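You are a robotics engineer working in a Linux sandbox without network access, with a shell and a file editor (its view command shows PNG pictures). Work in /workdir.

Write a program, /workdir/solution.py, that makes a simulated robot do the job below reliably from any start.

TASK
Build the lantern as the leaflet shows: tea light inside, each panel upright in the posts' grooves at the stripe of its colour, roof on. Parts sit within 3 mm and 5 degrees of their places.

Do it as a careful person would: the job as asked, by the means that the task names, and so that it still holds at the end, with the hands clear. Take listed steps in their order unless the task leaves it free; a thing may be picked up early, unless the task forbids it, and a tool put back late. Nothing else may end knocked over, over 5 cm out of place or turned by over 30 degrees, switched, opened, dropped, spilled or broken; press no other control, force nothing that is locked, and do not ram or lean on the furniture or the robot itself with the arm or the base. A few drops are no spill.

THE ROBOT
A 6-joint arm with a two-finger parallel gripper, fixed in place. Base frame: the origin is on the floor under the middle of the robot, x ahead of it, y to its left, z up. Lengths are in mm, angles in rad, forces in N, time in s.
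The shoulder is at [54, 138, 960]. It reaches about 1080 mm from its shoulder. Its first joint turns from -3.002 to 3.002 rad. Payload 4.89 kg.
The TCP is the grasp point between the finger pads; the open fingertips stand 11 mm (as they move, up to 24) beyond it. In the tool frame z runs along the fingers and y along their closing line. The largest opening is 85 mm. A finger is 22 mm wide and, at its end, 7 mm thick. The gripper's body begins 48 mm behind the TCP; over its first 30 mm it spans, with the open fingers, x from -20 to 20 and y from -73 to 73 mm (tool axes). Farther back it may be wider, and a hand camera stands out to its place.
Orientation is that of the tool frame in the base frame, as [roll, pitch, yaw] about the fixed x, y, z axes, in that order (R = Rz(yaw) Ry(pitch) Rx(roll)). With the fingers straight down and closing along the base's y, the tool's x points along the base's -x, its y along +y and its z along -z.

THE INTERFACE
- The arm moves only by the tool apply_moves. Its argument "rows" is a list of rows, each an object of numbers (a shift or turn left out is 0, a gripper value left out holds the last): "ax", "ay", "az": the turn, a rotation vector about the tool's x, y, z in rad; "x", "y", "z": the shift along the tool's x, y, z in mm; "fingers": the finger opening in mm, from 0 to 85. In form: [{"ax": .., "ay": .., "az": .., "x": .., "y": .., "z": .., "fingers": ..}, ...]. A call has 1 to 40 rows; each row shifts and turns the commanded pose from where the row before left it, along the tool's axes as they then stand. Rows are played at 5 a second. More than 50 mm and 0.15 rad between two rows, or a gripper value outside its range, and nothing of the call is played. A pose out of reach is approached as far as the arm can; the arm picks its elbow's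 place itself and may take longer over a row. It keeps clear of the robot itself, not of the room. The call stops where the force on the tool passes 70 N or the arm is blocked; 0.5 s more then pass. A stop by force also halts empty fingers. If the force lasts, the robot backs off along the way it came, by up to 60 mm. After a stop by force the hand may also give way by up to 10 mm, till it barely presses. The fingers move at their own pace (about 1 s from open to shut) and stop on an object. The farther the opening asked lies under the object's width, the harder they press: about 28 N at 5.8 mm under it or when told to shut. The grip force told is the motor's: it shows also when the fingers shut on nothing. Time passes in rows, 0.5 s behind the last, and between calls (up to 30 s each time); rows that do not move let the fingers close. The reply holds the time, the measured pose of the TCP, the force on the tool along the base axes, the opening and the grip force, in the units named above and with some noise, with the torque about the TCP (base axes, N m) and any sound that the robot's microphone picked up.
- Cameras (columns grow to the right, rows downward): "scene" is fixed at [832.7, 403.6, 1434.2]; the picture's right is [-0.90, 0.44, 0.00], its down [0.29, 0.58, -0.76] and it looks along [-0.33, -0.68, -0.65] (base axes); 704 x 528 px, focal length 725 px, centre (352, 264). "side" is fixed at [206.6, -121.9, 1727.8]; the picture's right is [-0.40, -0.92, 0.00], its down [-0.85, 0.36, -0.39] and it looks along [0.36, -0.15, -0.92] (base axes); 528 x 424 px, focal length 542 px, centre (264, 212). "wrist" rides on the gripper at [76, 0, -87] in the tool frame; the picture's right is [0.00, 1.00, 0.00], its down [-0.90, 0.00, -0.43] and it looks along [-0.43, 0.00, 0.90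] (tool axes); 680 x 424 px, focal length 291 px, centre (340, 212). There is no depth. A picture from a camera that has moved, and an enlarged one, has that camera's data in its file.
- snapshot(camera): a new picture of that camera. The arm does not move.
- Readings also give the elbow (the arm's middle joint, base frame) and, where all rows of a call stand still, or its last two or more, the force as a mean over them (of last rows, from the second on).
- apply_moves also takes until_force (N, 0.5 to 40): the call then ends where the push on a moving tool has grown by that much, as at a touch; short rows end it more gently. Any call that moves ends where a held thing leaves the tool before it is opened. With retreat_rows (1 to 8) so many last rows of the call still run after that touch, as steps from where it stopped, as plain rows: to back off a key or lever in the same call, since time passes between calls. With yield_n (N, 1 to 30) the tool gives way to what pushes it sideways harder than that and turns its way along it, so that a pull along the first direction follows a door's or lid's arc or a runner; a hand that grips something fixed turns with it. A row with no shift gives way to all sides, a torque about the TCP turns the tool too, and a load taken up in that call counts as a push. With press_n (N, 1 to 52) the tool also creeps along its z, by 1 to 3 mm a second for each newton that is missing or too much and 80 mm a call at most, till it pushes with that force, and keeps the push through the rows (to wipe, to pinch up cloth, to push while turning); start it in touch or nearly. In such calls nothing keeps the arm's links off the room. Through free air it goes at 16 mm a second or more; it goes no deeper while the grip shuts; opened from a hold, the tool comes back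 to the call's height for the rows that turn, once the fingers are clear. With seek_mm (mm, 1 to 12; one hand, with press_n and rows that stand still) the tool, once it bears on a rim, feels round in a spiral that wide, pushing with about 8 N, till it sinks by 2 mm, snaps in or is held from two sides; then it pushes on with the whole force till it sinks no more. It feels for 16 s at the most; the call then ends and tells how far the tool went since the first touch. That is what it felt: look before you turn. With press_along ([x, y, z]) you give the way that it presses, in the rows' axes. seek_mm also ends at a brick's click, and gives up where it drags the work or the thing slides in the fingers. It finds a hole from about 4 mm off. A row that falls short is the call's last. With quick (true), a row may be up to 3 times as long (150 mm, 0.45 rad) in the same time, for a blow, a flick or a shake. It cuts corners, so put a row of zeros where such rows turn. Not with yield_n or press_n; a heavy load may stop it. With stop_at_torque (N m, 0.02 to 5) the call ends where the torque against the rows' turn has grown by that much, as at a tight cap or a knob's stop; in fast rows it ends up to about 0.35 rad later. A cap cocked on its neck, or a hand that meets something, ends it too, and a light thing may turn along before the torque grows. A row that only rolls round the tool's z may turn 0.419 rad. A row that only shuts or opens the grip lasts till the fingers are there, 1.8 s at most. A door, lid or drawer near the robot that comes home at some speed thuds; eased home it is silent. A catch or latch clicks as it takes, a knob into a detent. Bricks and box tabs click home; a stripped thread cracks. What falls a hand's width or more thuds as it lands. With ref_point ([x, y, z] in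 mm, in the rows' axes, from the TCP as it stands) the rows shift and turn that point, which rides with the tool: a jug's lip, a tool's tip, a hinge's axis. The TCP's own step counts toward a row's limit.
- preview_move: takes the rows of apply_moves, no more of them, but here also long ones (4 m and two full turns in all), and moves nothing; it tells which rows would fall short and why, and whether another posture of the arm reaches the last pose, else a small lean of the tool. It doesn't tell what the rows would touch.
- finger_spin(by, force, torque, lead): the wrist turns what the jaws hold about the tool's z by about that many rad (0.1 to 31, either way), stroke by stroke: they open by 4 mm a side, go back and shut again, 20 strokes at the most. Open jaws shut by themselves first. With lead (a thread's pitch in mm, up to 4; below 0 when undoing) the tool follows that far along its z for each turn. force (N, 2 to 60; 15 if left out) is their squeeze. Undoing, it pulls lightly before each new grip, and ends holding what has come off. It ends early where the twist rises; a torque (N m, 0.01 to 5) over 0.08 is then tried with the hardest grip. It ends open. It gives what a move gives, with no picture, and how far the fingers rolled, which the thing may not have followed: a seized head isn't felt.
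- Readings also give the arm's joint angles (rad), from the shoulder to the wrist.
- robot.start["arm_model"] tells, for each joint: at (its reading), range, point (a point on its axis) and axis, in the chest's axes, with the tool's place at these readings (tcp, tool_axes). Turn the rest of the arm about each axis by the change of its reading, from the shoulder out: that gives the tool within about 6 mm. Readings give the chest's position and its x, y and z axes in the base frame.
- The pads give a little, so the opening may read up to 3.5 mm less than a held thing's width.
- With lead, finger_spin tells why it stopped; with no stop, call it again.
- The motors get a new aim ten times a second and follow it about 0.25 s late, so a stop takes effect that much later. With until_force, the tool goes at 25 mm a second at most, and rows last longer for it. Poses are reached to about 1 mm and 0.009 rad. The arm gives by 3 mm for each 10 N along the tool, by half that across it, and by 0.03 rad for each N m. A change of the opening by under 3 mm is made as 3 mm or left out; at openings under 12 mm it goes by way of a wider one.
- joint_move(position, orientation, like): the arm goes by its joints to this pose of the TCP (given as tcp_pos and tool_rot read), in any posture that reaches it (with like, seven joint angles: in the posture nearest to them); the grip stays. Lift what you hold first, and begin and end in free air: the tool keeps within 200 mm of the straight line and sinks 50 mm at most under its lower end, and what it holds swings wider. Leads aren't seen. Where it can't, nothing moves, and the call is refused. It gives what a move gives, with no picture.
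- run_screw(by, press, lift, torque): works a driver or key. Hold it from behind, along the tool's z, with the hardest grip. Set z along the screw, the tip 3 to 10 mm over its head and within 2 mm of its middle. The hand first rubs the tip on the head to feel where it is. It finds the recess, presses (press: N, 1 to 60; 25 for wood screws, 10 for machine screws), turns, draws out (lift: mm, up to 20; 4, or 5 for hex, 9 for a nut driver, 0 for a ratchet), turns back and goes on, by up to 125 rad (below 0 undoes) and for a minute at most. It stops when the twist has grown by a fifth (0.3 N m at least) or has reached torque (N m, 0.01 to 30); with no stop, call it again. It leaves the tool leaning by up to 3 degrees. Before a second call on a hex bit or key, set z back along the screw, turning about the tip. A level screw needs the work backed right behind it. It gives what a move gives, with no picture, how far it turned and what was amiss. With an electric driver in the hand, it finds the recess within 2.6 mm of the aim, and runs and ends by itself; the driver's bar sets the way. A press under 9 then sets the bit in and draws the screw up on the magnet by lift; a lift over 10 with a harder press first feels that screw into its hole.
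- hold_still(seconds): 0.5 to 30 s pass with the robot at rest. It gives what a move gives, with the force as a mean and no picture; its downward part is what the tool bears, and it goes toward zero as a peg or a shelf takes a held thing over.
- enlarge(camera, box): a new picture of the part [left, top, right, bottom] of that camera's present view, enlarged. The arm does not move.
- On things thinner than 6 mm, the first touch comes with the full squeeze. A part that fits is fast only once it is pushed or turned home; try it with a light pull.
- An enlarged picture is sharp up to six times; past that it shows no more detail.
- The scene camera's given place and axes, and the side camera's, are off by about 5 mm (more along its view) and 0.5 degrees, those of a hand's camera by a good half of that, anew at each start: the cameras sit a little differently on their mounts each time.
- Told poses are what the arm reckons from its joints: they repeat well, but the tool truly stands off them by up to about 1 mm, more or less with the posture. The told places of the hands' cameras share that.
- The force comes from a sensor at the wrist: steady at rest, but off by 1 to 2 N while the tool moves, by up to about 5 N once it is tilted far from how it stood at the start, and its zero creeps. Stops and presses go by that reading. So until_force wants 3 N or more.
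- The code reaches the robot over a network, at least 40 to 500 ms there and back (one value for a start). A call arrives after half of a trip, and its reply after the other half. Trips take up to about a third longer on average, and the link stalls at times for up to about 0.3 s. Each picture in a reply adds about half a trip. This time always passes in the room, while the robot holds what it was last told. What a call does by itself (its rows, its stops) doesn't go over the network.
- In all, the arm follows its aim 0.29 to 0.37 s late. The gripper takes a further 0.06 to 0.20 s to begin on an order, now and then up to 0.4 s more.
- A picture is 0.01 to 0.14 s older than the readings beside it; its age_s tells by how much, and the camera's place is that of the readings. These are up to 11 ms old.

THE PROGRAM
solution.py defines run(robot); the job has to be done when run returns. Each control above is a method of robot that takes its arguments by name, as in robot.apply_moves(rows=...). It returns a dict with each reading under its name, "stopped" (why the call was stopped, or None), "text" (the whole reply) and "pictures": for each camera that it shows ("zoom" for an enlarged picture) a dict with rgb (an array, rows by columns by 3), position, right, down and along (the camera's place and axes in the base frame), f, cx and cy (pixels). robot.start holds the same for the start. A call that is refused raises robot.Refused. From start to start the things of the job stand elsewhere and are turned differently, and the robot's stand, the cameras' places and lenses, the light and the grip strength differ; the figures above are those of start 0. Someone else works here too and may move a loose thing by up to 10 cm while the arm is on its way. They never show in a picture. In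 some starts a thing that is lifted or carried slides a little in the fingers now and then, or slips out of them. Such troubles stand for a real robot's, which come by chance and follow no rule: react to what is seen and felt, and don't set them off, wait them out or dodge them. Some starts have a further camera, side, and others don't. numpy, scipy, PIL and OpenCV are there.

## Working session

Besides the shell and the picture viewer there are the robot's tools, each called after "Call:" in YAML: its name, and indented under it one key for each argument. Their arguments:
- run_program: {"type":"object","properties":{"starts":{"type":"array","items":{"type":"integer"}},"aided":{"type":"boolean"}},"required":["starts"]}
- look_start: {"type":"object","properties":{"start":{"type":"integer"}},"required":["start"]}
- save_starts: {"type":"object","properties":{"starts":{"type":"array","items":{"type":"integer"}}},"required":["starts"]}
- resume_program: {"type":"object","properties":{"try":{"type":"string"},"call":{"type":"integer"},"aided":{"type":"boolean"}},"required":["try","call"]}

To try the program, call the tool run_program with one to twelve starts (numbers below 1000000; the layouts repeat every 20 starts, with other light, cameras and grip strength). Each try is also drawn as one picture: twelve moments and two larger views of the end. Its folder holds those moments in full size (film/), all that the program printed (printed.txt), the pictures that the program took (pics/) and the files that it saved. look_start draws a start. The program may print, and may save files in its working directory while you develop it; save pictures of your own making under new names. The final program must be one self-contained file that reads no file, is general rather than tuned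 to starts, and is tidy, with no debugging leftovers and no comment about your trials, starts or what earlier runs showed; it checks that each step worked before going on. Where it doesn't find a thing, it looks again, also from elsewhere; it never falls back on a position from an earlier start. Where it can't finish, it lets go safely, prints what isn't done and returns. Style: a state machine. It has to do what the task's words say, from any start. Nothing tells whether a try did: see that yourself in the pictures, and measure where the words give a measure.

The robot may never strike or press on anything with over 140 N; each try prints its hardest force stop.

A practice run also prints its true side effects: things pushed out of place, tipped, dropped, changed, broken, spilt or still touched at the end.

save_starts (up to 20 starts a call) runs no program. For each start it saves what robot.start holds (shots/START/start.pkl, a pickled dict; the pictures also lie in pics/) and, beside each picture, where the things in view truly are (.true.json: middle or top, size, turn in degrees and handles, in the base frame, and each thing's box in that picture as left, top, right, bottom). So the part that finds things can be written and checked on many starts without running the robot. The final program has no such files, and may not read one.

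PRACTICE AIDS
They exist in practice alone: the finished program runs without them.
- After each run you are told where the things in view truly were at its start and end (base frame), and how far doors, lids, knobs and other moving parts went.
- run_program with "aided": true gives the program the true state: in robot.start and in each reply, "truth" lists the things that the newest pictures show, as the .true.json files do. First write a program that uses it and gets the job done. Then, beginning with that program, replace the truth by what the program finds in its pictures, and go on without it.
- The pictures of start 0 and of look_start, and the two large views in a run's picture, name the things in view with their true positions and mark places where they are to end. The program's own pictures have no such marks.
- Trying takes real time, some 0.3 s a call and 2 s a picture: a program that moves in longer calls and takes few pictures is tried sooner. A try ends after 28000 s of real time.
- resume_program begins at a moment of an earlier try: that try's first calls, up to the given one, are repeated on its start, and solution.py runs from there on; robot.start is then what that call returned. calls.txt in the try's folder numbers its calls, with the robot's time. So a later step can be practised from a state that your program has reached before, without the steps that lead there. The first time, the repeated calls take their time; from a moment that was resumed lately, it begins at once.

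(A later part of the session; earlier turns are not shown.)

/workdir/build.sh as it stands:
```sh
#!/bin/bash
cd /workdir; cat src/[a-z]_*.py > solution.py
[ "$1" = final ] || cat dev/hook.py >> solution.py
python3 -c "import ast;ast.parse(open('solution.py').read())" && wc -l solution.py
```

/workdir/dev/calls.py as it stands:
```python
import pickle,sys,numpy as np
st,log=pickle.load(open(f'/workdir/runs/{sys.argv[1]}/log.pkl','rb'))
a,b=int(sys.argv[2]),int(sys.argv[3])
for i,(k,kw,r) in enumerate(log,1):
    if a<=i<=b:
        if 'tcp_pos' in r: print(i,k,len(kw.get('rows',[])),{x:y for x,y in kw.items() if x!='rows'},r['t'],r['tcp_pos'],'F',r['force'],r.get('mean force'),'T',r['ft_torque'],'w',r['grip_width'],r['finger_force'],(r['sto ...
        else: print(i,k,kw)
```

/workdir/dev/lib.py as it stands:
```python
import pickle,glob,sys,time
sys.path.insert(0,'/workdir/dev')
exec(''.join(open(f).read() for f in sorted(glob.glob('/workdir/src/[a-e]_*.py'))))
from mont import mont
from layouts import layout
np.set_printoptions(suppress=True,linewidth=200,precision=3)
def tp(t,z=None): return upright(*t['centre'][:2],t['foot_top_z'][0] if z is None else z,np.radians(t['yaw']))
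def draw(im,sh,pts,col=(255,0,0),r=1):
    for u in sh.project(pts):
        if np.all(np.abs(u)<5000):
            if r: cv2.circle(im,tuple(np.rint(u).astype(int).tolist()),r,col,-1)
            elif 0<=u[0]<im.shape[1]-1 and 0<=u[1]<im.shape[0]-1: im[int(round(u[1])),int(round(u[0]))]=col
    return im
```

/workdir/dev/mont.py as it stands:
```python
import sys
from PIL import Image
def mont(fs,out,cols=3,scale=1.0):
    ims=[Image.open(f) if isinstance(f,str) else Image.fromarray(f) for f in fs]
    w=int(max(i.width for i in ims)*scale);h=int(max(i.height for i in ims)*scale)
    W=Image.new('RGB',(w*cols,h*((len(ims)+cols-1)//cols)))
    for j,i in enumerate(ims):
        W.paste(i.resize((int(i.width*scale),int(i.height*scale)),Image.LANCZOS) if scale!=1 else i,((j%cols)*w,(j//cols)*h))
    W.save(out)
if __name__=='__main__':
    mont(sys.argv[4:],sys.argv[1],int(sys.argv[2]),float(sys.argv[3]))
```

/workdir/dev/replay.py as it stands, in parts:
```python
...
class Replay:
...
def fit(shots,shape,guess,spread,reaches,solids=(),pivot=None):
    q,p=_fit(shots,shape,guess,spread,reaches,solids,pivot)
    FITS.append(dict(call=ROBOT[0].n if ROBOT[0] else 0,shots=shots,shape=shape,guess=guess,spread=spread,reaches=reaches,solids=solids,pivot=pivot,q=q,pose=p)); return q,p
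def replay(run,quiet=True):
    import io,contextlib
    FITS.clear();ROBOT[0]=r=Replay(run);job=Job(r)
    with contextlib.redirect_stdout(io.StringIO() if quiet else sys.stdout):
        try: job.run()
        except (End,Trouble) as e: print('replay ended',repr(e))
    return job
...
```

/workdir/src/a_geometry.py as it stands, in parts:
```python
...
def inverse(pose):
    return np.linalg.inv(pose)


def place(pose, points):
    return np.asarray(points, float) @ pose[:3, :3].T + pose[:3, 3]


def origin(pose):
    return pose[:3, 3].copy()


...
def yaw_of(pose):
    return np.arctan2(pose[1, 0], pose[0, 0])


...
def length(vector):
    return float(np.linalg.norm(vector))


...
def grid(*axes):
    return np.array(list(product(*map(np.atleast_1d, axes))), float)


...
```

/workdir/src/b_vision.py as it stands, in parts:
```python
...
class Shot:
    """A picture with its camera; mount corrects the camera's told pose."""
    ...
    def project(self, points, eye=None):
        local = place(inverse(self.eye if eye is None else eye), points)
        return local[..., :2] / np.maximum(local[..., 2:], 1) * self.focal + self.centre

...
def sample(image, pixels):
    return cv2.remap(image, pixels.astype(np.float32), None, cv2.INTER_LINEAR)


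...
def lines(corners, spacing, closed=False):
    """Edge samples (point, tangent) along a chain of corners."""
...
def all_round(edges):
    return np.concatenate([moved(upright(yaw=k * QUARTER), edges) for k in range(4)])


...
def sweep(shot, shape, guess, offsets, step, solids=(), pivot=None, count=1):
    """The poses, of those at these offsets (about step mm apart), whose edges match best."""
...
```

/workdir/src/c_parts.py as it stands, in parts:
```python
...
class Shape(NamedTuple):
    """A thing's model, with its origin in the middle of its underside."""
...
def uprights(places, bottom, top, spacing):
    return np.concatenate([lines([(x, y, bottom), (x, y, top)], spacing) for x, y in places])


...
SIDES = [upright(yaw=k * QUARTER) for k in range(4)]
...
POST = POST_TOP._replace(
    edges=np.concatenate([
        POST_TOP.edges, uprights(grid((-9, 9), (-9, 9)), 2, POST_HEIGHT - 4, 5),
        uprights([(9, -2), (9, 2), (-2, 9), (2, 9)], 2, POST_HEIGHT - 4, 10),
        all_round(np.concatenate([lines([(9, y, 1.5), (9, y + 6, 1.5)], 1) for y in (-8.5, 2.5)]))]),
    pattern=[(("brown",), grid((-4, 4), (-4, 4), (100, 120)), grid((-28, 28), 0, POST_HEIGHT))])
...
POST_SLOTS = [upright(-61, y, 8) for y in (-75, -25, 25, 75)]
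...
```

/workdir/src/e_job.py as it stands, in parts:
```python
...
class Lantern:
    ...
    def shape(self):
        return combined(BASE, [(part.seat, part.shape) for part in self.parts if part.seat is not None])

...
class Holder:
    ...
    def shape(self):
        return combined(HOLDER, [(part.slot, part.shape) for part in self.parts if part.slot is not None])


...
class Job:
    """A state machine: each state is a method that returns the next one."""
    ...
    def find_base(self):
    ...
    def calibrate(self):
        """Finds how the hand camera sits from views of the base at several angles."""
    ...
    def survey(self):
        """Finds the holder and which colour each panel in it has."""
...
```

```bash
cd /workdir && cat dev/layouts.py; cat > dev/p1.py <<'E'
exec(open('/workdir/dev/lib.py').read())
import json
for s in range(20):
    T=[]
    for c in ('scene','side','wrist'):
        try: T+=json.load(open(f'shots/{s}/pics/000_{c}.true.json'))['things']
        except Exception: pass
    H=[t for t in T if t['name']=='parts holder'][0];Hp=tp(H)
    P={}
    for t in T:
        if t['name']=='grooved post':
            l=inverse(Hp)@tp(t);P[int(round(l[1,3]/25)*25)]=int(round(np.degrees(yaw_of(l))))%360
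    print(s,sorted(P.items()))
E
python3 dev/p1.py
```

```text
import json,glob,numpy as np,pickle
def layout(s):
    T={}
    for f in glob.glob(f'shots/{s}/**/*.true.json',recursive=True):
        j=json.load(open(f)); j=j['things'] if isinstance(j,dict) else j
        for t in j: T[(t['name'],tuple(t['centre']))]=t
    return list(T.values())
if __name__=='__main__':
  for s in range(20):
    T=layout(s)
    r=lambda t:int(np.hypot(t['centre'][0]-60,t['centre'][1]))
    g=lambda n:sorted(r(t) for t in T if n in t['name'])
    H=[t for t in T if t['name']=='parts holder' or 'panel' in t['name']]
    H=H[0] if H else None
    az=np.degrees(np.arctan2(H['centre'][1],H['centre'][0]-60)) if H else 0
    tall=sorted({(t['name'],t['foot_top_z'][1]) for t in T if t['foot_top_z'][1]>800 and 'panel' not in t['name'] and 'post' not in t['name'] and 'lantern leaflet' not in t['name']})
    print(s,'base',g('lantern base'),'tea',g('tea light'),'roof',g('lantern roof'),'posts',g('grooved post'),'panels',g(' panel'),'yaw-az',int((H['yaw']-az+180)%360-180) if H else None, 'tcp',pickle.load(open(f'shots/{s}/start.pkl','rb'))['tcp_pos'],tall)
0 [(-75, 0), (-25, 180), (25, 0), (75, 90)]
1 [(-75, 0), (-25, 180), (25, 0), (75, 90)]
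2 [(-75, 0), (-25, 180), (25, 0), (75, 90)]Traceback (most recent call last):
  File "/workdir/dev/p1.py", line 8, in <module>
    H=[t for t in T if t['name']=='parts holder'][0];Hp=tp(H)
      ~~~~~~~~~~~~~~~~~~~~~~~~~~~~~~~~~~~~~~~~~~~^^^
IndexError: list index out of range
```

```bash
cd /workdir && cat dev/mont.py; cat > dev/p2.py <<'E'
exec(open('/workdir/dev/replay.py').read().split("if __name__")[0])
# dataset of pictures of posts standing in the holder
D=[]
for s in range(6):
    run=f'012_start{s}'
    st,log=pickle.load(open(f'/workdir/runs/{run}/log.pkl','rb'))
    ROBOT[0]=r=Replay(run);job=Job(r)
    job.find_base();job.calibrate();job.survey()
    print(s,r.n,origin(job.holder.pose))
    k=0
    for i,(name,kw,rep) in enumerate(log):
        if name=='enlarge' and log[i-1][0]=='snapshot' and i>r.n:
            last=[l[2] for l in log[:i] if 'grip_width' in l[2]][-1]
            if abs(last['grip_width']-32)<3:
                D.append(dict(run=s,n=i+1,wide=log[i-1][2]['pictures']['wrist'],zoom=rep['pictures']['zoom'],mount=job.arm.mount,wood=job.arm.wood,holder=job.holder.pose))
    D.append(dict(run=s,n=r.n,survey=log[r.n-1][2]['pictures']['zoom'],mount=job.arm.mount,wood=job.arm.wood,holder=job.holder.pose))
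pickle.dump(D,open('dev/posts.pkl','wb'));print(len(D))
mont([(255*(d['survey']['rgb']/255)**.7).astype(np.uint8) for d in D if 'survey' in d],'pics/a.png',2,1)
mont([(255*(d['zoom']['rgb']/255)**.7).astype(np.uint8) for d in D if 'zoom' in d],'pics/b.png',4,.6)
E
python3 dev/p2.py
```

```text
import sys
from PIL import Image
def mont(fs,out,cols=3,scale=1.0):
    ims=[Image.open(f) if isinstance(f,str) else Image.fromarray(f) for f in fs]
    w=int(max(i.width for i in ims)*scale);h=int(max(i.height for i in ims)*scale)
    W=Image.new('RGB',(w*cols,h*((len(ims)+cols-1)//cols)))
    for j,i in enumerate(ims):
        W.paste(i.resize((int(i.width*scale),int(i.height*scale)),Image.LANCZOS) if scale!=1 else i,((j%cols)*w,(j//cols)*h))
    W.save(out)
if __name__=='__main__':
    mont(sys.argv[4:],sys.argv[1],int(sys.argv[2]),float(sys.argv[3]))
calib 0.9727891156462585 [ 485.898 -216.961  735.906] ['pink', 'green', 'yellow', 'blue'] 1.0
holder 0.8244274809160306 ['yellow', 'pink', 'blue', 'green'] 0.8825587034225464
0 21 [694.467 -97.043 735.007]
calib 0.9757653061224489 [ 457.377 -317.935  735.746] ['pink', 'green', 'yellow', 'blue'] 1.0
holder 0.7596371882086168 ['yellow', 'pink', 'blue', 'green'] 0.9798033237457275
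1 21 [665.888 -95.982 734.579]
calib 0.985969387755102 [ 494.506 -259.423  736.213] ['pink', 'green', 'yellow', 'blue'] 1.0
holder 0.8192488262910798 ['yellow', 'pink', 'blue', 'green'] 0.7510426044464111
2 22 [ 709.97  -123.859  735.091]
calib 0.9689625850340136 [ 593.46  -265.703  735.528] ['yellow', 'blue', 'pink', 'green'] 1.0
holder 0.8602941176470589 ['yellow', 'pink', 'blue', 'green'] 0.9406148195266724
3 23 [ 849.589 -237.345  734.607]
calib 0.9842687074829932 [ 558.04  -225.61   736.421] ['yellow', 'blue', 'pink', 'green'] 1.0
holder 0.9084158415841584 ['yellow', 'pink', 'blue', 'green'] 0.8757995367050171
4 21 [ 810.111 -276.69   735.648]
calib 0.9744897959183674 [ 471.604 -394.763  734.808] ['green', 'yellow', 'blue', 'pink'] 1.0
holder 0.7922705314009661 ['yellow', 'pink', 'blue', 'green'] 0.8270282745361328
5 21 [ 752.953 -284.198  733.424]
28
```

View /workdir/pics/a.png

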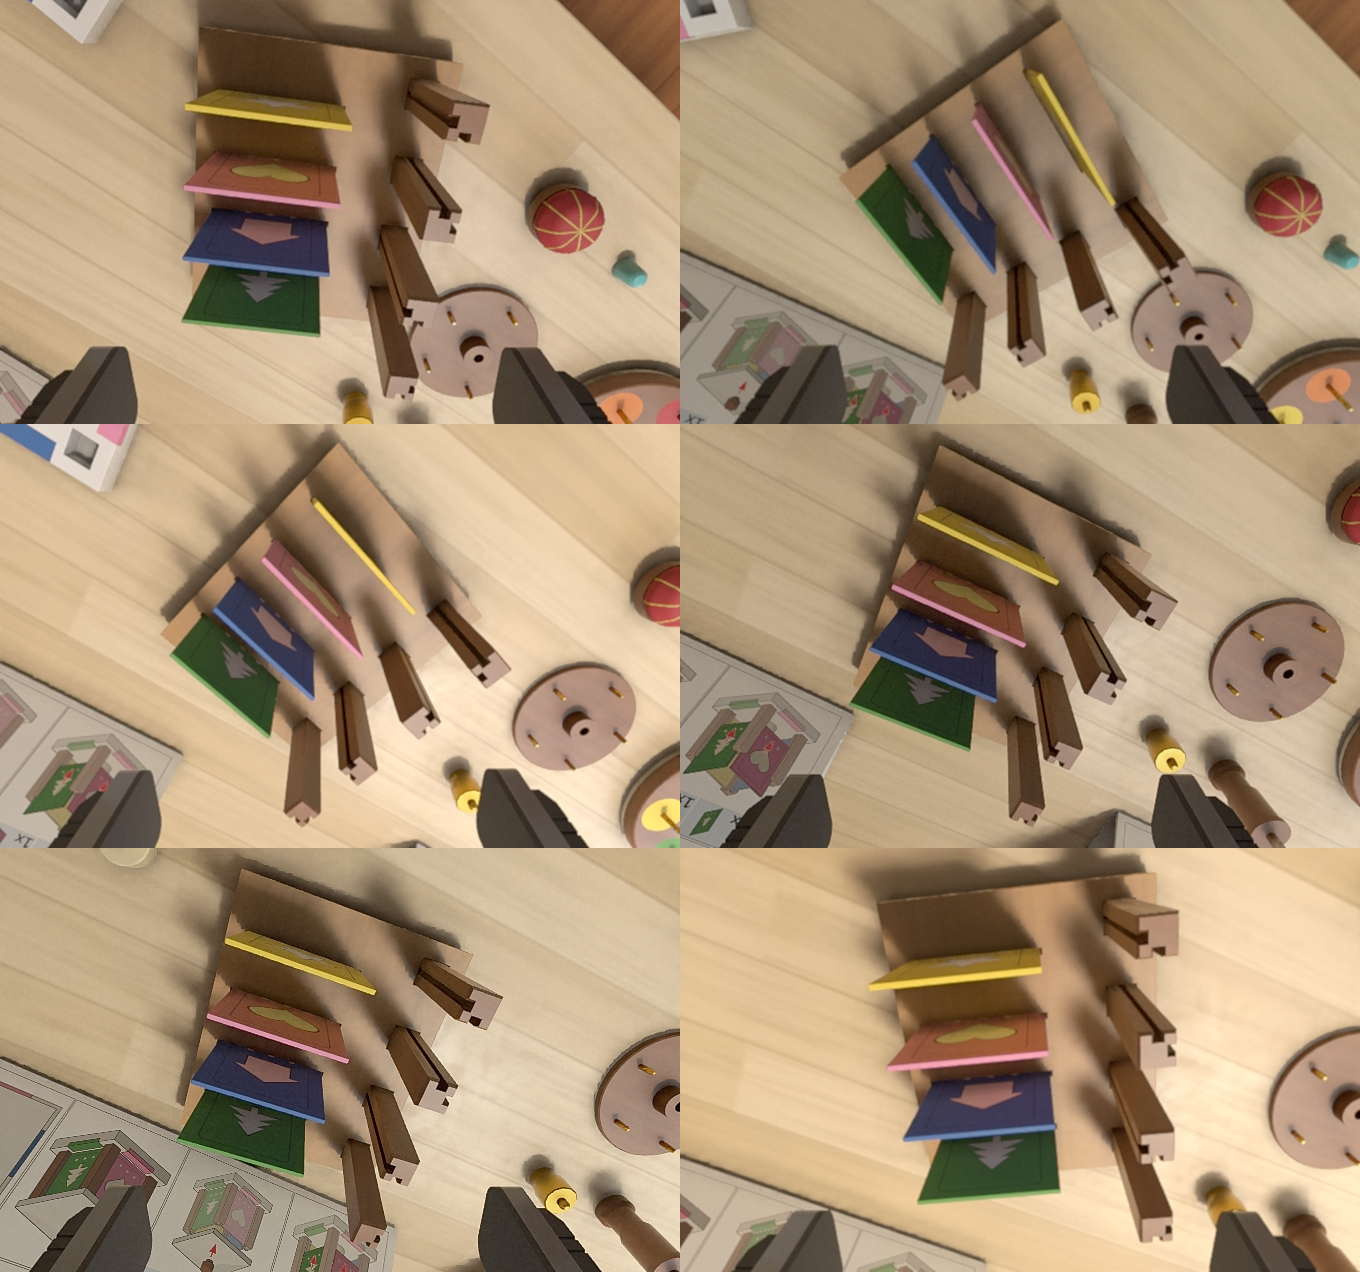

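View /workdir/pics/b.png

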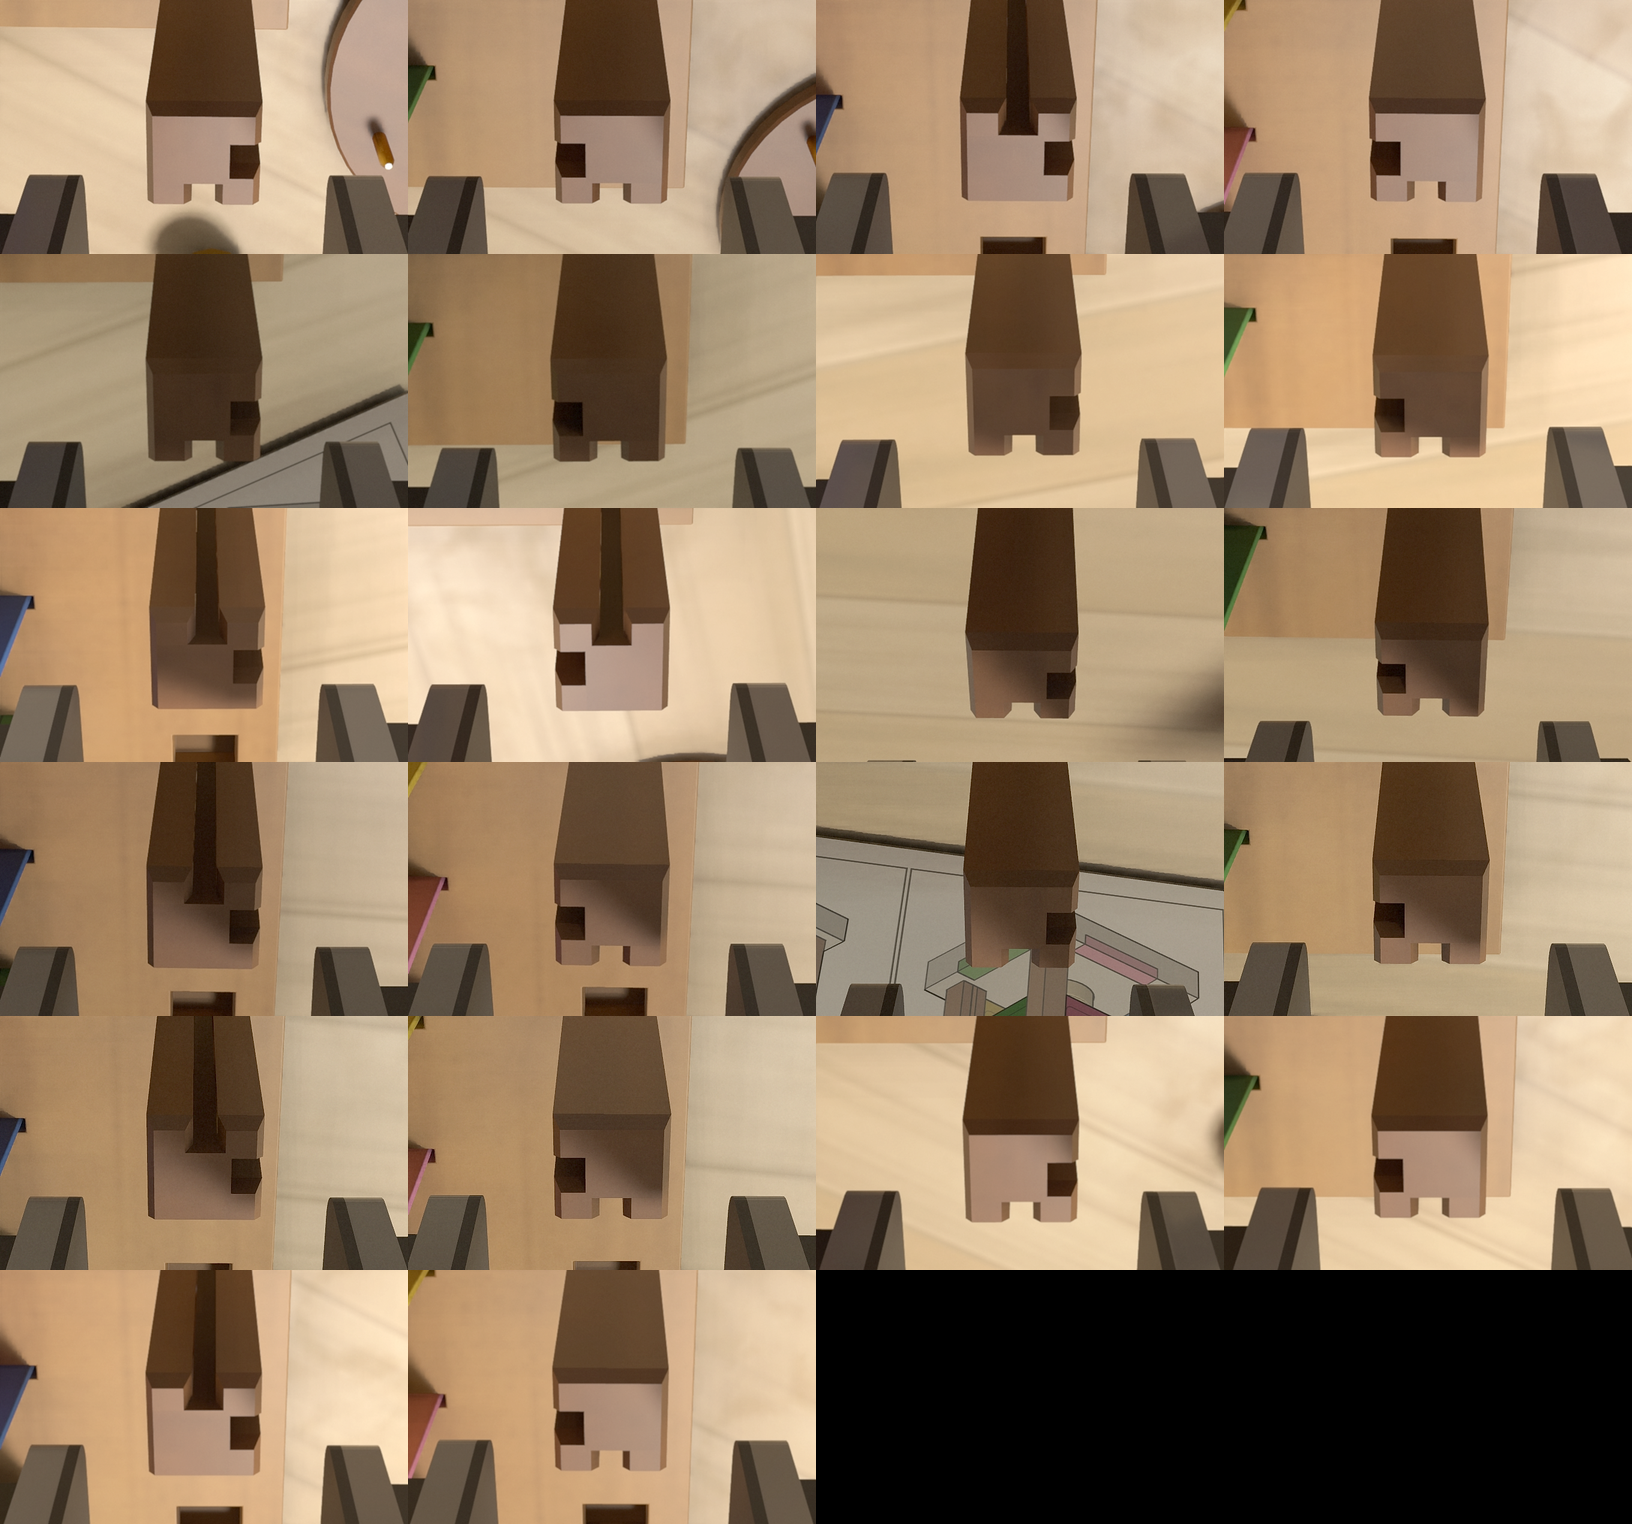

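```bash
cd /workdir && cat > dev/p3.py <<'E'
exec(open('/workdir/dev/replay.py').read().split("if __name__")[0])
D=pickle.load(open('dev/posts.pkl','rb'))
BARE=Shape(np.concatenate([all_round(lines([(8,3.4,126),(8,8,126),(3.4,8,126)],1.2)),
  all_round(lines([(9,2.4,122),(9,9,122),(2.4,9,122)],1.5)),uprights(grid((-9,9),(-9,9)),2,122,4)]),POST.solids)
def tone(sh,p): return np.log(sample(sh.rgb,sh.project(p)[None])[0]+12).mean(0)
ims=[]
for d in D:
    if 'zoom' not in d: continue
    sh=Shot(d['zoom'],d['mount'],d['wood'])
    tops=[place(d['holder']@s,(0,0,126)) for s in POST_SLOTS]
    k=np.argmin([length(sh.project(t)-sh.size/2) for t in tops]);guess=d['holder']@POST_SLOTS[k]
    leans=np.linspace(-.03,.03,9)
    guess=sweep(sh,BARE,guess,grid(0,0,0,leans,leans,0),1)[0]
    q,p=fit([sh],BARE,guess,(.3,.3,.5,.01,.01,.02),(1.5,1.2,.8,.5,.4))
    steps=[]
    for side in SIDES:
        n=tone(sh,place(p@side,grid((5,5.7,6.4),(-1.5,0,1.5),126)))
        refs=[tone(sh,place(p@side,pts)) for pts in (grid((2,2.8),(-1.5,0,1.5),126),grid((5,6.4),(-5.5,-4.5,4.5,5.5),126))]
        steps.append(min(length(n-r) for r in refs))
    sc=[steps[j]+steps[(j+1)%4] for j in range(4)];j=int(np.argmax(sc))
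    print(d['run'],d['n'],k,round(q,2),np.round(steps,2),j*90,'OK' if j*90==[0,180,0,90][k] else 'WRONG')
E
python3 dev/p3.py
```

```text
0 46 3 0.63 [0.01 0.55 2.83 0.02] 90 OK
0 68 2 0.74 [3.02 0.66 0.05 0.  ] 0 OK
0 90 1 0.71 [0.04 0.   2.88 3.09] 180 OK
0 112 0 0.68 [3.07 0.29 0.02 0.01] 0 OK
1 46 3 0.62 [0.01 2.   0.84 0.02] 90 OK
1 82 2 0.62 [1.42 2.09 0.01 0.01] 0 OK
2 47 3 0.73 [0.02 1.91 1.   0.03] 90 OK
2 76 2 0.72 [1.6  1.58 0.02 0.01] 0 OK
2 98 1 0.72 [0.03 0.03 0.99 1.18] 180 OK
2 120 0 0.83 [2.83 3.1  0.01 0.01] 0 OK
3 48 3 0.64 [0.07 1.51 1.28 0.25] 90 OK
3 70 2 0.68 [1.78 1.3  0.2  0.22] 0 OK
3 92 1 0.75 [0.15 0.05 1.4  1.24] 180 OK
3 114 0 0.75 [2.18 0.45 0.47 0.21] 0 OK
4 46 3 0.73 [0.06 0.98 1.2  0.06] 90 OK
4 68 2 0.7 [2.08 0.73 0.16 0.07] 0 OK
4 90 1 0.7 [0.16 0.05 1.36 1.45] 180 OK
4 112 0 0.68 [2.25 0.49 0.39 0.19] 0 OK
5 46 3 0.78 [0.   0.84 2.54 0.02] 90 OK
5 68 2 0.74 [2.96 0.68 0.04 0.02] 0 OK
5 90 1 0.79 [0.05 0.01 2.75 3.01] 180 OK
5 112 0 0.78 [2.86 0.32 0.03 0.01] 0 OK
```

```bash
cd /workdir && sed -n 18,75p runs/012_start1/out.txt | cut -c1-150; python3 dev/calls.py 012_start1 56 78
```

```text
  62.9 insert tea light
over [ 0.12  0.35 14.56]
   [40] STOP stopped in row 6: touch [0.5, -0.8, 0.4] 35.6
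in False [ 0.1  -0.01  1.16] [0.5, -0.8, 0.4]
  67.8 release tea light
check 0.890625 [ 1.39 -0.96 -1.61] [ 0.  0. -0.]
  71.1 choose tea light
  71.1 approach post
holder 0.7709090909090909
grooves [0.47, 0.69, 0.45, 0.27]
part 0.75 [ 751.84  -140.202  742.113] 0.003558472855912778
  75.8 grasp post
width 18.0 45.5 [  0.784  -0.217 111.785]
  85.1 carry post
   held lifted 0.86 [-1.37 -0.01  0.96] [ 0.003  0.001 -0.   ] 18.0 
   held top 0.91 [-0.29  0.02  0.26] [-0.    -0.001  0.   ] 18.0 
   held across 0.97 [ 0.06 -0.01 -0.05] [-0.001 -0.     0.   ] 18.0 
  94.0 align post
   rough 0.97 [0.09 0.   0.1 ] [ 0.    -0.002  0.   ]
   held over 0.96 [ 0.18 -0.03 -0.17] [-0.001 -0.    -0.   ] 18.0 
lantern 0.97 [-0.18 -0.16  0.46]
  94.0 insert post
over [-0.2   0.05 24.3 ]
   [62] STOP stopped in row 7: touch [-0.2, -0.2, 0.5] 18.0
in False [-0.11 -0.55 13.5 ] [-0.2, -0.2, 0.5]
TROUBLE the part does not go in
  99.7 recover post
 101.1 align post
   rough 0.98 [-0.01 -0.1   0.52] [-0.001 -0.004  0.   ]
   held over 0.86 [-0.17 -0.06  0.13] [-0.     0.002 -0.   ] 18.0 
lantern 0.95 [-0.18  0.15  0.05]
 101.1 insert post
over [-0.13 -0.16 23.92]
   [69] STOP stopped in row 6: touch [-0.4, -0.3, 0.6] 18.0
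in False [-0.53  0.02 13.22] [-0.4, -0.3, 0.6]
TROUBLE the part does not go in
 106.9 recover post
 108.3 align post
   rough 0.97 [ 0.06 -0.06 -0.01] [-0.001 -0.001  0.   ]
   held over 0.85 [ 0.09  0.01 -0.01] [-0.001  0.    -0.001] 18.0 
lantern 0.95 [ 0.19 -0.23  0.1 ]
 108.3 insert post
over [ 0.43  0.78 24.73]
in True [ 1.05 -0.05 -1.56] [-0.3, -0.8, 0.0]
 114.8 release post
grooves [0.25, 0.44, 0.33, 0.22]
check 0.45454545454545453 [ 0.01  0.05 -0.09] [-0.011 -0.008  1.553]
 118.2 choose post
 118.2 approach post
holder 0.782312925170068
grooves [0.61, 0.41, 0.28, 0.45]
part 0.7160493827160493 [731.85  -94.392 742.083] 0.002350253495252402
 122.5 grasp post
width 18.0 44.8 [  0.203   0.1   111.52 ]
 132.0 carry post
   held lifted 0.75 [-1.58 -0.09  0.64] [ 0.001 -0.011  0.   ] 18.0 
   held top 0.91 [-0.06 -0.06  0.39] [0.001 0.013 0.   ] 18.0 
   held across 0.95 [-0.26 -0.    0.23] [-0.001 -0.001  0.   ] 18.0 
56 apply_moves 4 {} 94.0 [412.4, -271.7, 886.2] F [-0.2, -0.1, -0.1] None T [0.0, -0.03, -0.01] w 18.0 45.1 
57 enlarge {'camera': 'wrist', 'box': [170, 157, 514, 371]}
58 enlarge {'camera': 'wrist', 'box': [284, 155, 398, 226]}
59 enlarge {'camera': 'wrist', 'box': [263, 252, 425, 353]}
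60 enlarge {'camera': 'wrist', 'box': [272, 146, 527, 305]}
61 apply_moves 2 {} 97.6 [412.6, -272.1, 880.9] F [-0.3, -0.1, -0.1] None T [0.0, -0.05, 0.02] w 18.0 44.7 
62 apply_moves 9 {'until_force': 6} 99.7 [412.0, -272.3, 870.1] F [-0.2, -0.2, 0.5] None T [0.04, -0.04, 0.01] w 18.0 44.6 stopped in row 7: the force on the tool changed by as much as was asked; the commanded pos
63 apply_moves 2 {} 101.1 [411.9, -272.3, 884.7] F [-0.3, 0.1, -0.9] None T [-0.02, -0.05, -0.03] w 18.0 45.0 
64 enlarge {'camera': 'wrist', 'box': [170, 157, 514, 371]}
65 enlarge {'camera': 'wrist', 'box': [284, 155, 397, 225]}
66 enlarge {'camera': 'wrist', 'box': [263, 252, 424, 352]}
67 enlarge {'camera': 'wrist', 'box': [272, 146, 529, 306]}
68 apply_moves 2 {} 104.9 [411.8, -271.2, 880.7] F [-0.1, -0.4, -0.1] None T [0.08, 0.0, 0.0] w 18.0 45.4 
69 apply_moves 9 {'until_force': 6} 106.9 [412.2, -270.8, 870.0] F [-0.4, -0.3, 0.6] None T [0.08, -0.04, 0.0] w 18.0 44.2 stopped in row 6: the force on the tool changed by as much as was asked; the commanded pos
70 apply_moves 2 {} 108.3 [412.3, -271.1, 884.9] F [0.0, -0.2, -0.6] None T [0.05, 0.0, -0.03] w 18.0 44.7 
71 enlarge {'camera': 'wrist', 'box': [169, 157, 514, 371]}
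72 enlarge {'camera': 'wrist', 'box': [284, 155, 398, 226]}
73 enlarge {'camera': 'wrist', 'box': [262, 252, 424, 353]}
74 enlarge {'camera': 'wrist', 'box': [272, 146, 527, 305]}
75 apply_moves 2 {} 112.0 [412.8, -272.1, 881.6] F [-0.3, -0.2, -0.2] None T [0.07, -0.05, -0.01] w 18.0 45.4 
76 apply_moves 9 {'until_force': 6} 114.8 [412.2, -272.5, 855.3] F [-0.3, -0.8, 0.0] None T [0.04, -0.03, -0.01] w 18.0 44.7 
77 apply_moves 2 {} 116.6 [412.2, -272.5, 855.3] F [-0.2, -0.2, 0.0] [-0.28, -0.33, 0.13] T [0.05, -0.03, 0.01] w 31.9 0.1 
78 apply_moves 3 {} 118.2 [412.1, -272.5, 913.3] F [-0.1, -0.3, -0.5] None T [0.06, -0.03, -0.01] w 31.9 0.0 
```

```bash
cd /workdir && cat > solution.py <<'E'
def show(tag,r): print(tag,r['tcp_pos'],r['force'],r['ft_torque'],(r['stopped'] or '')[:40])
def run(robot):
    print(list(robot.start))
    try: print(open('/workdir/build.sh').read()[:20])
    except Exception as e: print(repr(e))
    for f in (6,10,15,22):
        r=robot.apply_moves(rows=[{'z':1.0}]*8,until_force=f);show(f,r)
        if not r['stopped']: break
E
```

```text
(no output)
```

Call:
resume_program:
  try: "012_start1"
  call: 62

```text
start 1: the program ran to its end; ended at 109 s after 4 calls; force stops 0; side effects: luminary post is still touched; picture: runs/013_start1/film.png
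truly, at the start (base frame, mm): lantern base middle [457.0, -318.0, 747.0], turned 90.0 degrees; grooved post middle [690.0, -2.0, 806.0], turned -156.0 degrees; grooved post middle [731.0, -94.0, 806.0], turned -156.0 degrees; grooved post middle [710.0, -48.0, 806.0], turned 24.0 degrees; grooved post middle [751.0, -139.0, 806.0], turned -66.0 degrees; heart panel middle [629.0, -87.0, 798.0], turned -156.0 degrees; tree panel middle [662.0, -160.0, 798.0], turned -156.0 degrees; star panel middle [613.0, -51.0, 798.0], turned -156.0 degrees; house panel middle [646.0, -124.0, 798.0], turned -156.0 degrees; battery tea light middle [339.0, -391.0, 753.0], turned 167.0 degrees; lantern roof middle [465.0, -625.0, 761.0], turned 26.0 degrees; parts holder middle [665.0, -96.0, 748.0], turned -156.0 degrees
truly, at the end (base frame, mm): lantern base middle [457.0, -318.0, 747.0], turned 90.0 degrees; grooved post middle [690.0, -2.0, 806.0], turned -156.0 degrees; grooved post middle [731.0, -94.0, 806.0], turned -156.0 degrees; grooved post middle [710.0, -48.0, 806.0], turned 24.0 degrees; grooved post middle [412.0, -271.0, 822.0], turned -90.0 degrees; heart panel middle [629.0, -87.0, 798.0], turned -156.0 degrees; tree panel middle [662.0, -160.0, 798.0], turned -156.0 degrees; star panel middle [613.0, -51.0, 798.0], turned -156.0 degrees; house panel middle [646.0, -124.0, 798.0], turned -156.0 degrees; battery tea light middle [457.0, -318.0, 771.0], turned 137.0 degrees; lantern roof middle [465.0, -625.0, 761.0], turned 26.0 degrees; parts holder middle [665.0, -96.0, 748.0], turned -156.0 degrees; teal short strip middle [275.0, -566.0, 744.0], turned -136.0 degrees; pink long strip middle [221.0, -536.0, 744.0], turned -134.0 degrees; orange strip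 middle [119.0, -468.0, 744.0], turned -134.0 degrees; blue short strip middle [153.0, -519.0, 744.0], turned -133.0 degrees
['stopped', 'text', 't', 'tcp_pos', 'tool_rot', 'force', 'ft_torque', 'grip_width', 'finger_force', 'joint angles', 'elbow', "joints allow a turn about the tool's z of", 'chest position', 'chest axes', 'stopped in row 7', 'pictures', 'arm_model']
#!/bin/bash
cd /work
6 [411.9, -272.6, 869.9] [-0.3, 0.0, 0.7] [0.05, -0.04, 0.01] stopped in row 5: the force on the tool 
10 [411.8, -272.5, 869.9] [0.1, -0.3, 0.5] [0.02, -0.04, 0.0] stopped in row 6: the force on the tool 
15 [411.8, -272.6, 869.9] [-0.1, -0.3, 1.1] [0.06, -0.05, -0.02] stopped in row 8: the force on the tool 
22 [411.9, -273.0, 870.0] [-2.3, 0.0, 20.5] [0.26, 0.02, 0.0]
```

```bash
cd /workdir && python3 dev/calls.py 012_start0 50 56 | cut -c1-120;  python3 dev/calls.py 012_start0 134 146 | cut -c1-120; cat > solution.py <<'E'
import numpy as np, pickle
def proj(p,X):
    d=np.array(X)-p['position'];return np.array([d@p['right'],d@p['down']])/(d@p['along'])*p['f']+[p['cx'],p['cy']]
def run(robot):
    r=robot.start;out=[]
    for k in range(2):
        for c in ('scene','side'):
            try: p=robot.snapshot(camera=c)['pictures'][c]
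            except Exception as e: continue
            u=proj(p,np.array(r['tcp_pos'])-[0,0,100]);W,H=np.array(p['rgb'].shape[1::-1])/12
            try: robot.enlarge(camera=c,box=[int(u[0]-W),int(u[1]-H),int(u[0]+W),int(u[1]+H)])
            except Exception as e: print(e)
        r=robot.apply_moves(rows=[{'az':0.2}]*4+[{'x':0}])
E
```

```text
50 apply_moves 5 {'until_force': 15} 81.2 [782.5, -59.3, 877.9] F [0.3, -0.5, -0.6] None T [0.05, 0.05, -0.02] w 18.0 27
51 enlarge {'camera': 'wrist', 'box': [163, 155, 518, 377]}
52 apply_moves 5 {} 83.6 [781.8, -58.6, 1016.8] F [0.2, -0.8, -1.0] None T [0.14, 0.03, -0.02] w 18.0 28.0 
53 enlarge {'camera': 'wrist', 'box': [161, 156, 514, 377]}
54 apply_moves 10 {} 87.2 [423.1, -209.8, 1015.3] F [0.2, 0.1, 0.0] None T [0.0, 0.02, 0.0] w 18.0 27.6 
55 enlarge {'camera': 'wrist', 'box': [160, 156, 514, 376]}
56 apply_moves 4 {} 89.5 [422.6, -209.8, 884.9] F [-0.1, 0.0, 0.7] None T [0.0, -0.02, 0.02] w 18.0 27.7 
134 enlarge {'camera': 'wrist', 'box': [200, 132, 467, 297]}
135 apply_moves 2 {} 194.7 [623.0, -106.8, 897.0] F [0.7, 0.1, 0.2] None T [-0.03, 0.1, 0.01] w 20.1 0.1 
136 apply_moves 12 {'until_force': 8} 198.0 [624.3, -107.5, 838.5] F [0.5, -0.8, 0.5] None T [0.11, 0.07, 0.01] w 20.1 0
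137 apply_moves 2 {} 199.9 [624.2, -107.6, 838.6] F [0.9, -0.4, 0.6] [0.73, -0.44, 0.53] T [0.04, -0.02, -0.01] w 2.7 22
138 apply_moves 5 {'until_force': 15} 201.8 [623.6, -107.5, 863.7] F [0.7, -0.5, -0.3] None T [0.06, 0.11, 0.0] w 2.7 22
139 enlarge {'camera': 'wrist', 'box': [96, 114, 592, 424]}
140 apply_moves 5 {} 204.2 [623.6, -107.3, 1015.7] F [0.3, -0.3, -0.3] None T [0.05, 0.03, -0.02] w 2.7 22.8 
141 enlarge {'camera': 'wrist', 'box': [152, 111, 527, 345]}
142 apply_moves 12 {} 208.1 [470.8, -268.5, 1015.7] F [0.7, -0.5, -0.3] None T [0.05, 0.11, 0.01] w 2.7 22.6 
143 enlarge {'camera': 'wrist', 'box': [172, 113, 505, 322]}
144 apply_moves 2 {} 209.9 [474.7, -273.0, 1023.4] F [-0.1, -0.7, 0.0] None T [0.05, 0.02, -0.06] w 2.7 22.5 
145 enlarge {'camera': 'wrist', 'box': [174, 115, 504, 320]}
146 enlarge {'camera': 'wrist', 'box': [282, 149, 395, 219]}
```

Call:
resume_program:
  try: "012_start0"
  call: 52

```text
start 0: the program ran to its end; ended at 91 s after 10 calls; force stops 0; side effects: luminary post is still touched; picture: runs/014_start0/film.png
truly, at the start (base frame, mm): lantern base middle [486.0, -215.0, 747.0], turned 130.0 degrees; grooved post middle [638.0, -16.0, 806.0], turned -106.0 degrees; grooved post middle [734.0, -44.0, 806.0], turned -106.0 degrees; grooved post middle [686.0, -30.0, 806.0], turned 74.0 degrees; grooved post middle [782.0, -57.0, 806.0], turned -16.0 degrees; heart panel middle [664.0, -117.0, 798.0], turned -106.0 degrees; tree panel middle [741.0, -139.0, 798.0], turned -106.0 degrees; star panel middle [626.0, -106.0, 798.0], turned -106.0 degrees; house panel middle [703.0, -128.0, 798.0], turned -106.0 degrees; battery tea light middle [574.0, -347.0, 753.0], turned 91.0 degrees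; lantern roof middle [456.0, -518.0, 761.0], turned 99.0 degrees; pincushion top middle [742.0, 85.0, 754.0], turned 45.0 degrees; china thimble middle [799.0, 141.0, 747.0], turned -135.0 degrees; parts holder middle [693.0, -96.0, 748.0], turned -106.0 degrees; upper tier middle [852.0, 17.0, 747.0], turned -135.0 degrees
truly, at the end (base frame, mm): lantern base middle [486.0, -215.0, 747.0], turned 130.0 degrees; grooved post middle [638.0, -16.0, 806.0], turned -106.0 degrees; grooved post middle [734.0, -44.0, 806.0], turned -106.0 degrees; grooved post middle [686.0, -30.0, 806.0], turned 74.0 degrees; grooved post middle [782.0, -58.0, 968.0], turned -107.0 degrees; heart panel middle [664.0, -117.0, 798.0], turned -106.0 degrees; tree panel middle [741.0, -139.0, 798.0], turned -106.0 degrees; star panel middle [626.0, -106.0, 798.0], turned -106.0 degrees; house panel middle [703.0, -128.0, 798.0], turned -106.0 degrees; battery tea light middle [486.0, -216.0, 771.0], turned 101.0 degrees; lantern roof middle [456.0, -518.0, 761.0], turned 99.0 degrees; parts holder middle [693.0, -96.0, 748.0], turned -106.0 degrees; brass thumb nut middle [902.0, -89.0, 758.0], turned -135.0 degrees; upper tier middle [852.0, 17.0, 747.0], turned -135.0 degrees; turned post middle [958.0, -32.0, 795.0], turned -135.0 degrees; pincushion top middle [742.0, 85.0, 754.0], turned 45.0 degrees
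```

Call:
resume_program:
  try: "012_start0"
  call: 140

```text
start 0: the program ran to its end; ended at 211 s after 10 calls; force stops 0; side effects: luminary star is still touched; picture: runs/015_start0/film.png
truly, at the start (base frame, mm): lantern base middle [486.0, -215.0, 747.0], turned 130.0 degrees; grooved post middle [638.0, -16.0, 806.0], turned -106.0 degrees; grooved post middle [734.0, -44.0, 806.0], turned -106.0 degrees; grooved post middle [686.0, -30.0, 806.0], turned 74.0 degrees; grooved post middle [782.0, -57.0, 806.0], turned -16.0 degrees; heart panel middle [664.0, -117.0, 798.0], turned -106.0 degrees; tree panel middle [741.0, -139.0, 798.0], turned -106.0 degrees; star panel middle [626.0, -106.0, 798.0], turned -106.0 degrees; house panel middle [703.0, -128.0, 798.0], turned -106.0 degrees; battery tea light middle [574.0, -347.0, 753.0], turned 91.0 degrees; lantern roof middle [456.0, -518.0, 761.0], turned 99.0 degrees; pincushion top middle [742.0, 85.0, 754.0], turned 45.0 degrees; china thimble middle [799.0, 141.0, 747.0], turned -135.0 degrees; parts holder middle [693.0, -96.0, 748.0], turned -106.0 degrees; upper tier middle [852.0, 17.0, 747.0], turned -135.0 degrees
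truly, at the end (base frame, mm): lantern base middle [486.0, -215.0, 747.0], turned 130.0 degrees; grooved post middle [549.0, -221.0, 806.0], turned 130.0 degrees; grooved post middle [491.0, -152.0, 806.0], turned -140.0 degrees; grooved post middle [480.0, -279.0, 806.0], turned 40.0 degrees; grooved post middle [422.0, -210.0, 806.0], turned -50.0 degrees; heart panel middle [664.0, -117.0, 798.0], turned -106.0 degrees; tree panel middle [741.0, -139.0, 798.0], turned -106.0 degrees; star panel middle [626.0, -107.0, 971.0], turned 163.0 degrees; house panel middle [703.0, -128.0, 798.0], turned -106.0 degrees; battery tea light middle [486.0, -216.0, 771.0], turned 101.0 degrees; lantern roof middle [456.0, -518.0, 761.0], turned 99.0 degrees; parts holder middle [693.0, -96.0, 748.0], turned -106.0 degrees; pincushion top middle [742.0, 85.0, 754.0], turned 45.0 degrees; upper tier middle [852.0, 17.0, 747.0], turned -135.0 degrees; brass thumb nut middle [902.0, -89.0, 758.0], turned -135.0 degrees; china thimble middle [799.0, 141.0, 747.0], turned -135.0 degrees
```

```bash
cd /workdir && ls runs/014_start0/pics runs/015_start0/pics | grep -v json | tail -30; python3 dev/mont.py pics/a.png 4 .7 $(ls runs/014_start0/pics/*zoom*.png | tail -4) $(ls runs/015_start0/pics/*zoom*.png | tail -4)
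```

```text
runs/014_start0/pics:
067_scene.png
068_zoom.png
069_side.png
070_zoom.png
072_scene.png
073_zoom.png
074_side.png
075_zoom.png

runs/015_start0/pics:
172_scene.png
173_zoom.png
174_side.png
175_zoom.png
177_scene.png
178_zoom.png
179_side.png
180_zoom.png
```

View /workdir/pics/a.png

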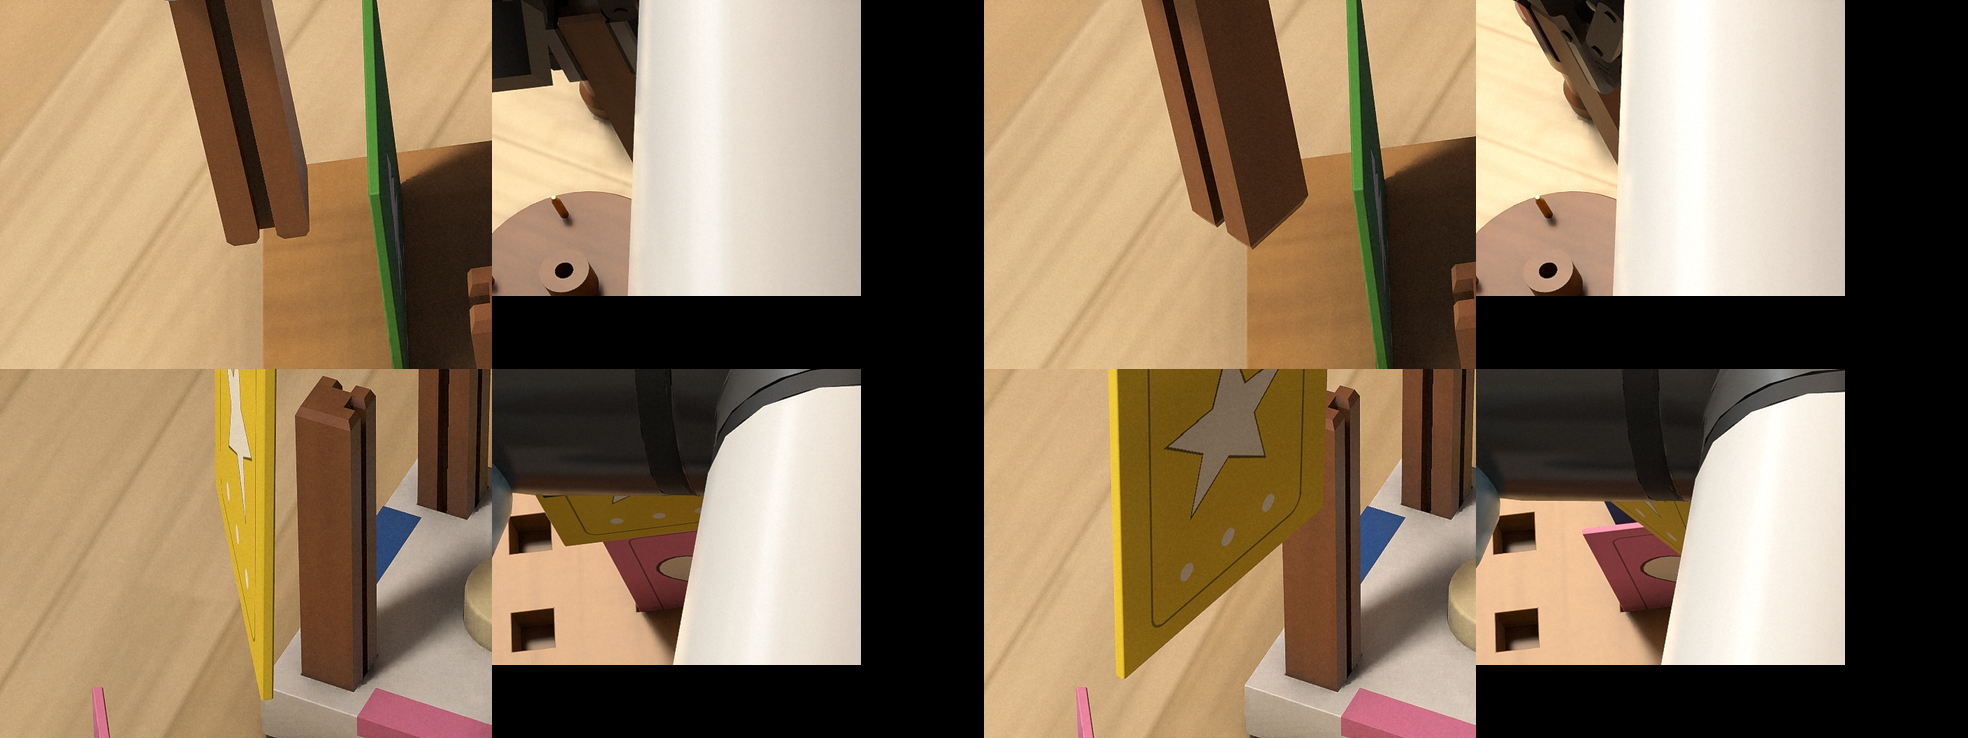

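```bash
cd /workdir && python3 - <<'E'
from PIL import Image
import numpy as np
def c(f,b): 
    im=Image.open(f).crop(b);im=Image.fromarray((255*(np.array(im)/255)**.75).astype(np.uint8));return im.resize((im.width*4,im.height*4),Image.BICUBIC)
L=[c('runs/014_start0/pics/068_zoom.png',(305,270,465,370)),c('runs/014_start0/pics/073_zoom.png',(285,250,475,370)),
c('runs/015_start0/pics/178_zoom.png',(160,370,300,460)),c('runs/015_start0/pics/173_zoom.png',(405,0,565,110))]
W=Image.new('RGB',(1420,930));[W.paste(i,p) for i,p in zip(L,[(0,0),(650,0),(0,480),(650,485)])];W.save('pics/a.png')
E
```

```text
(no output)
```

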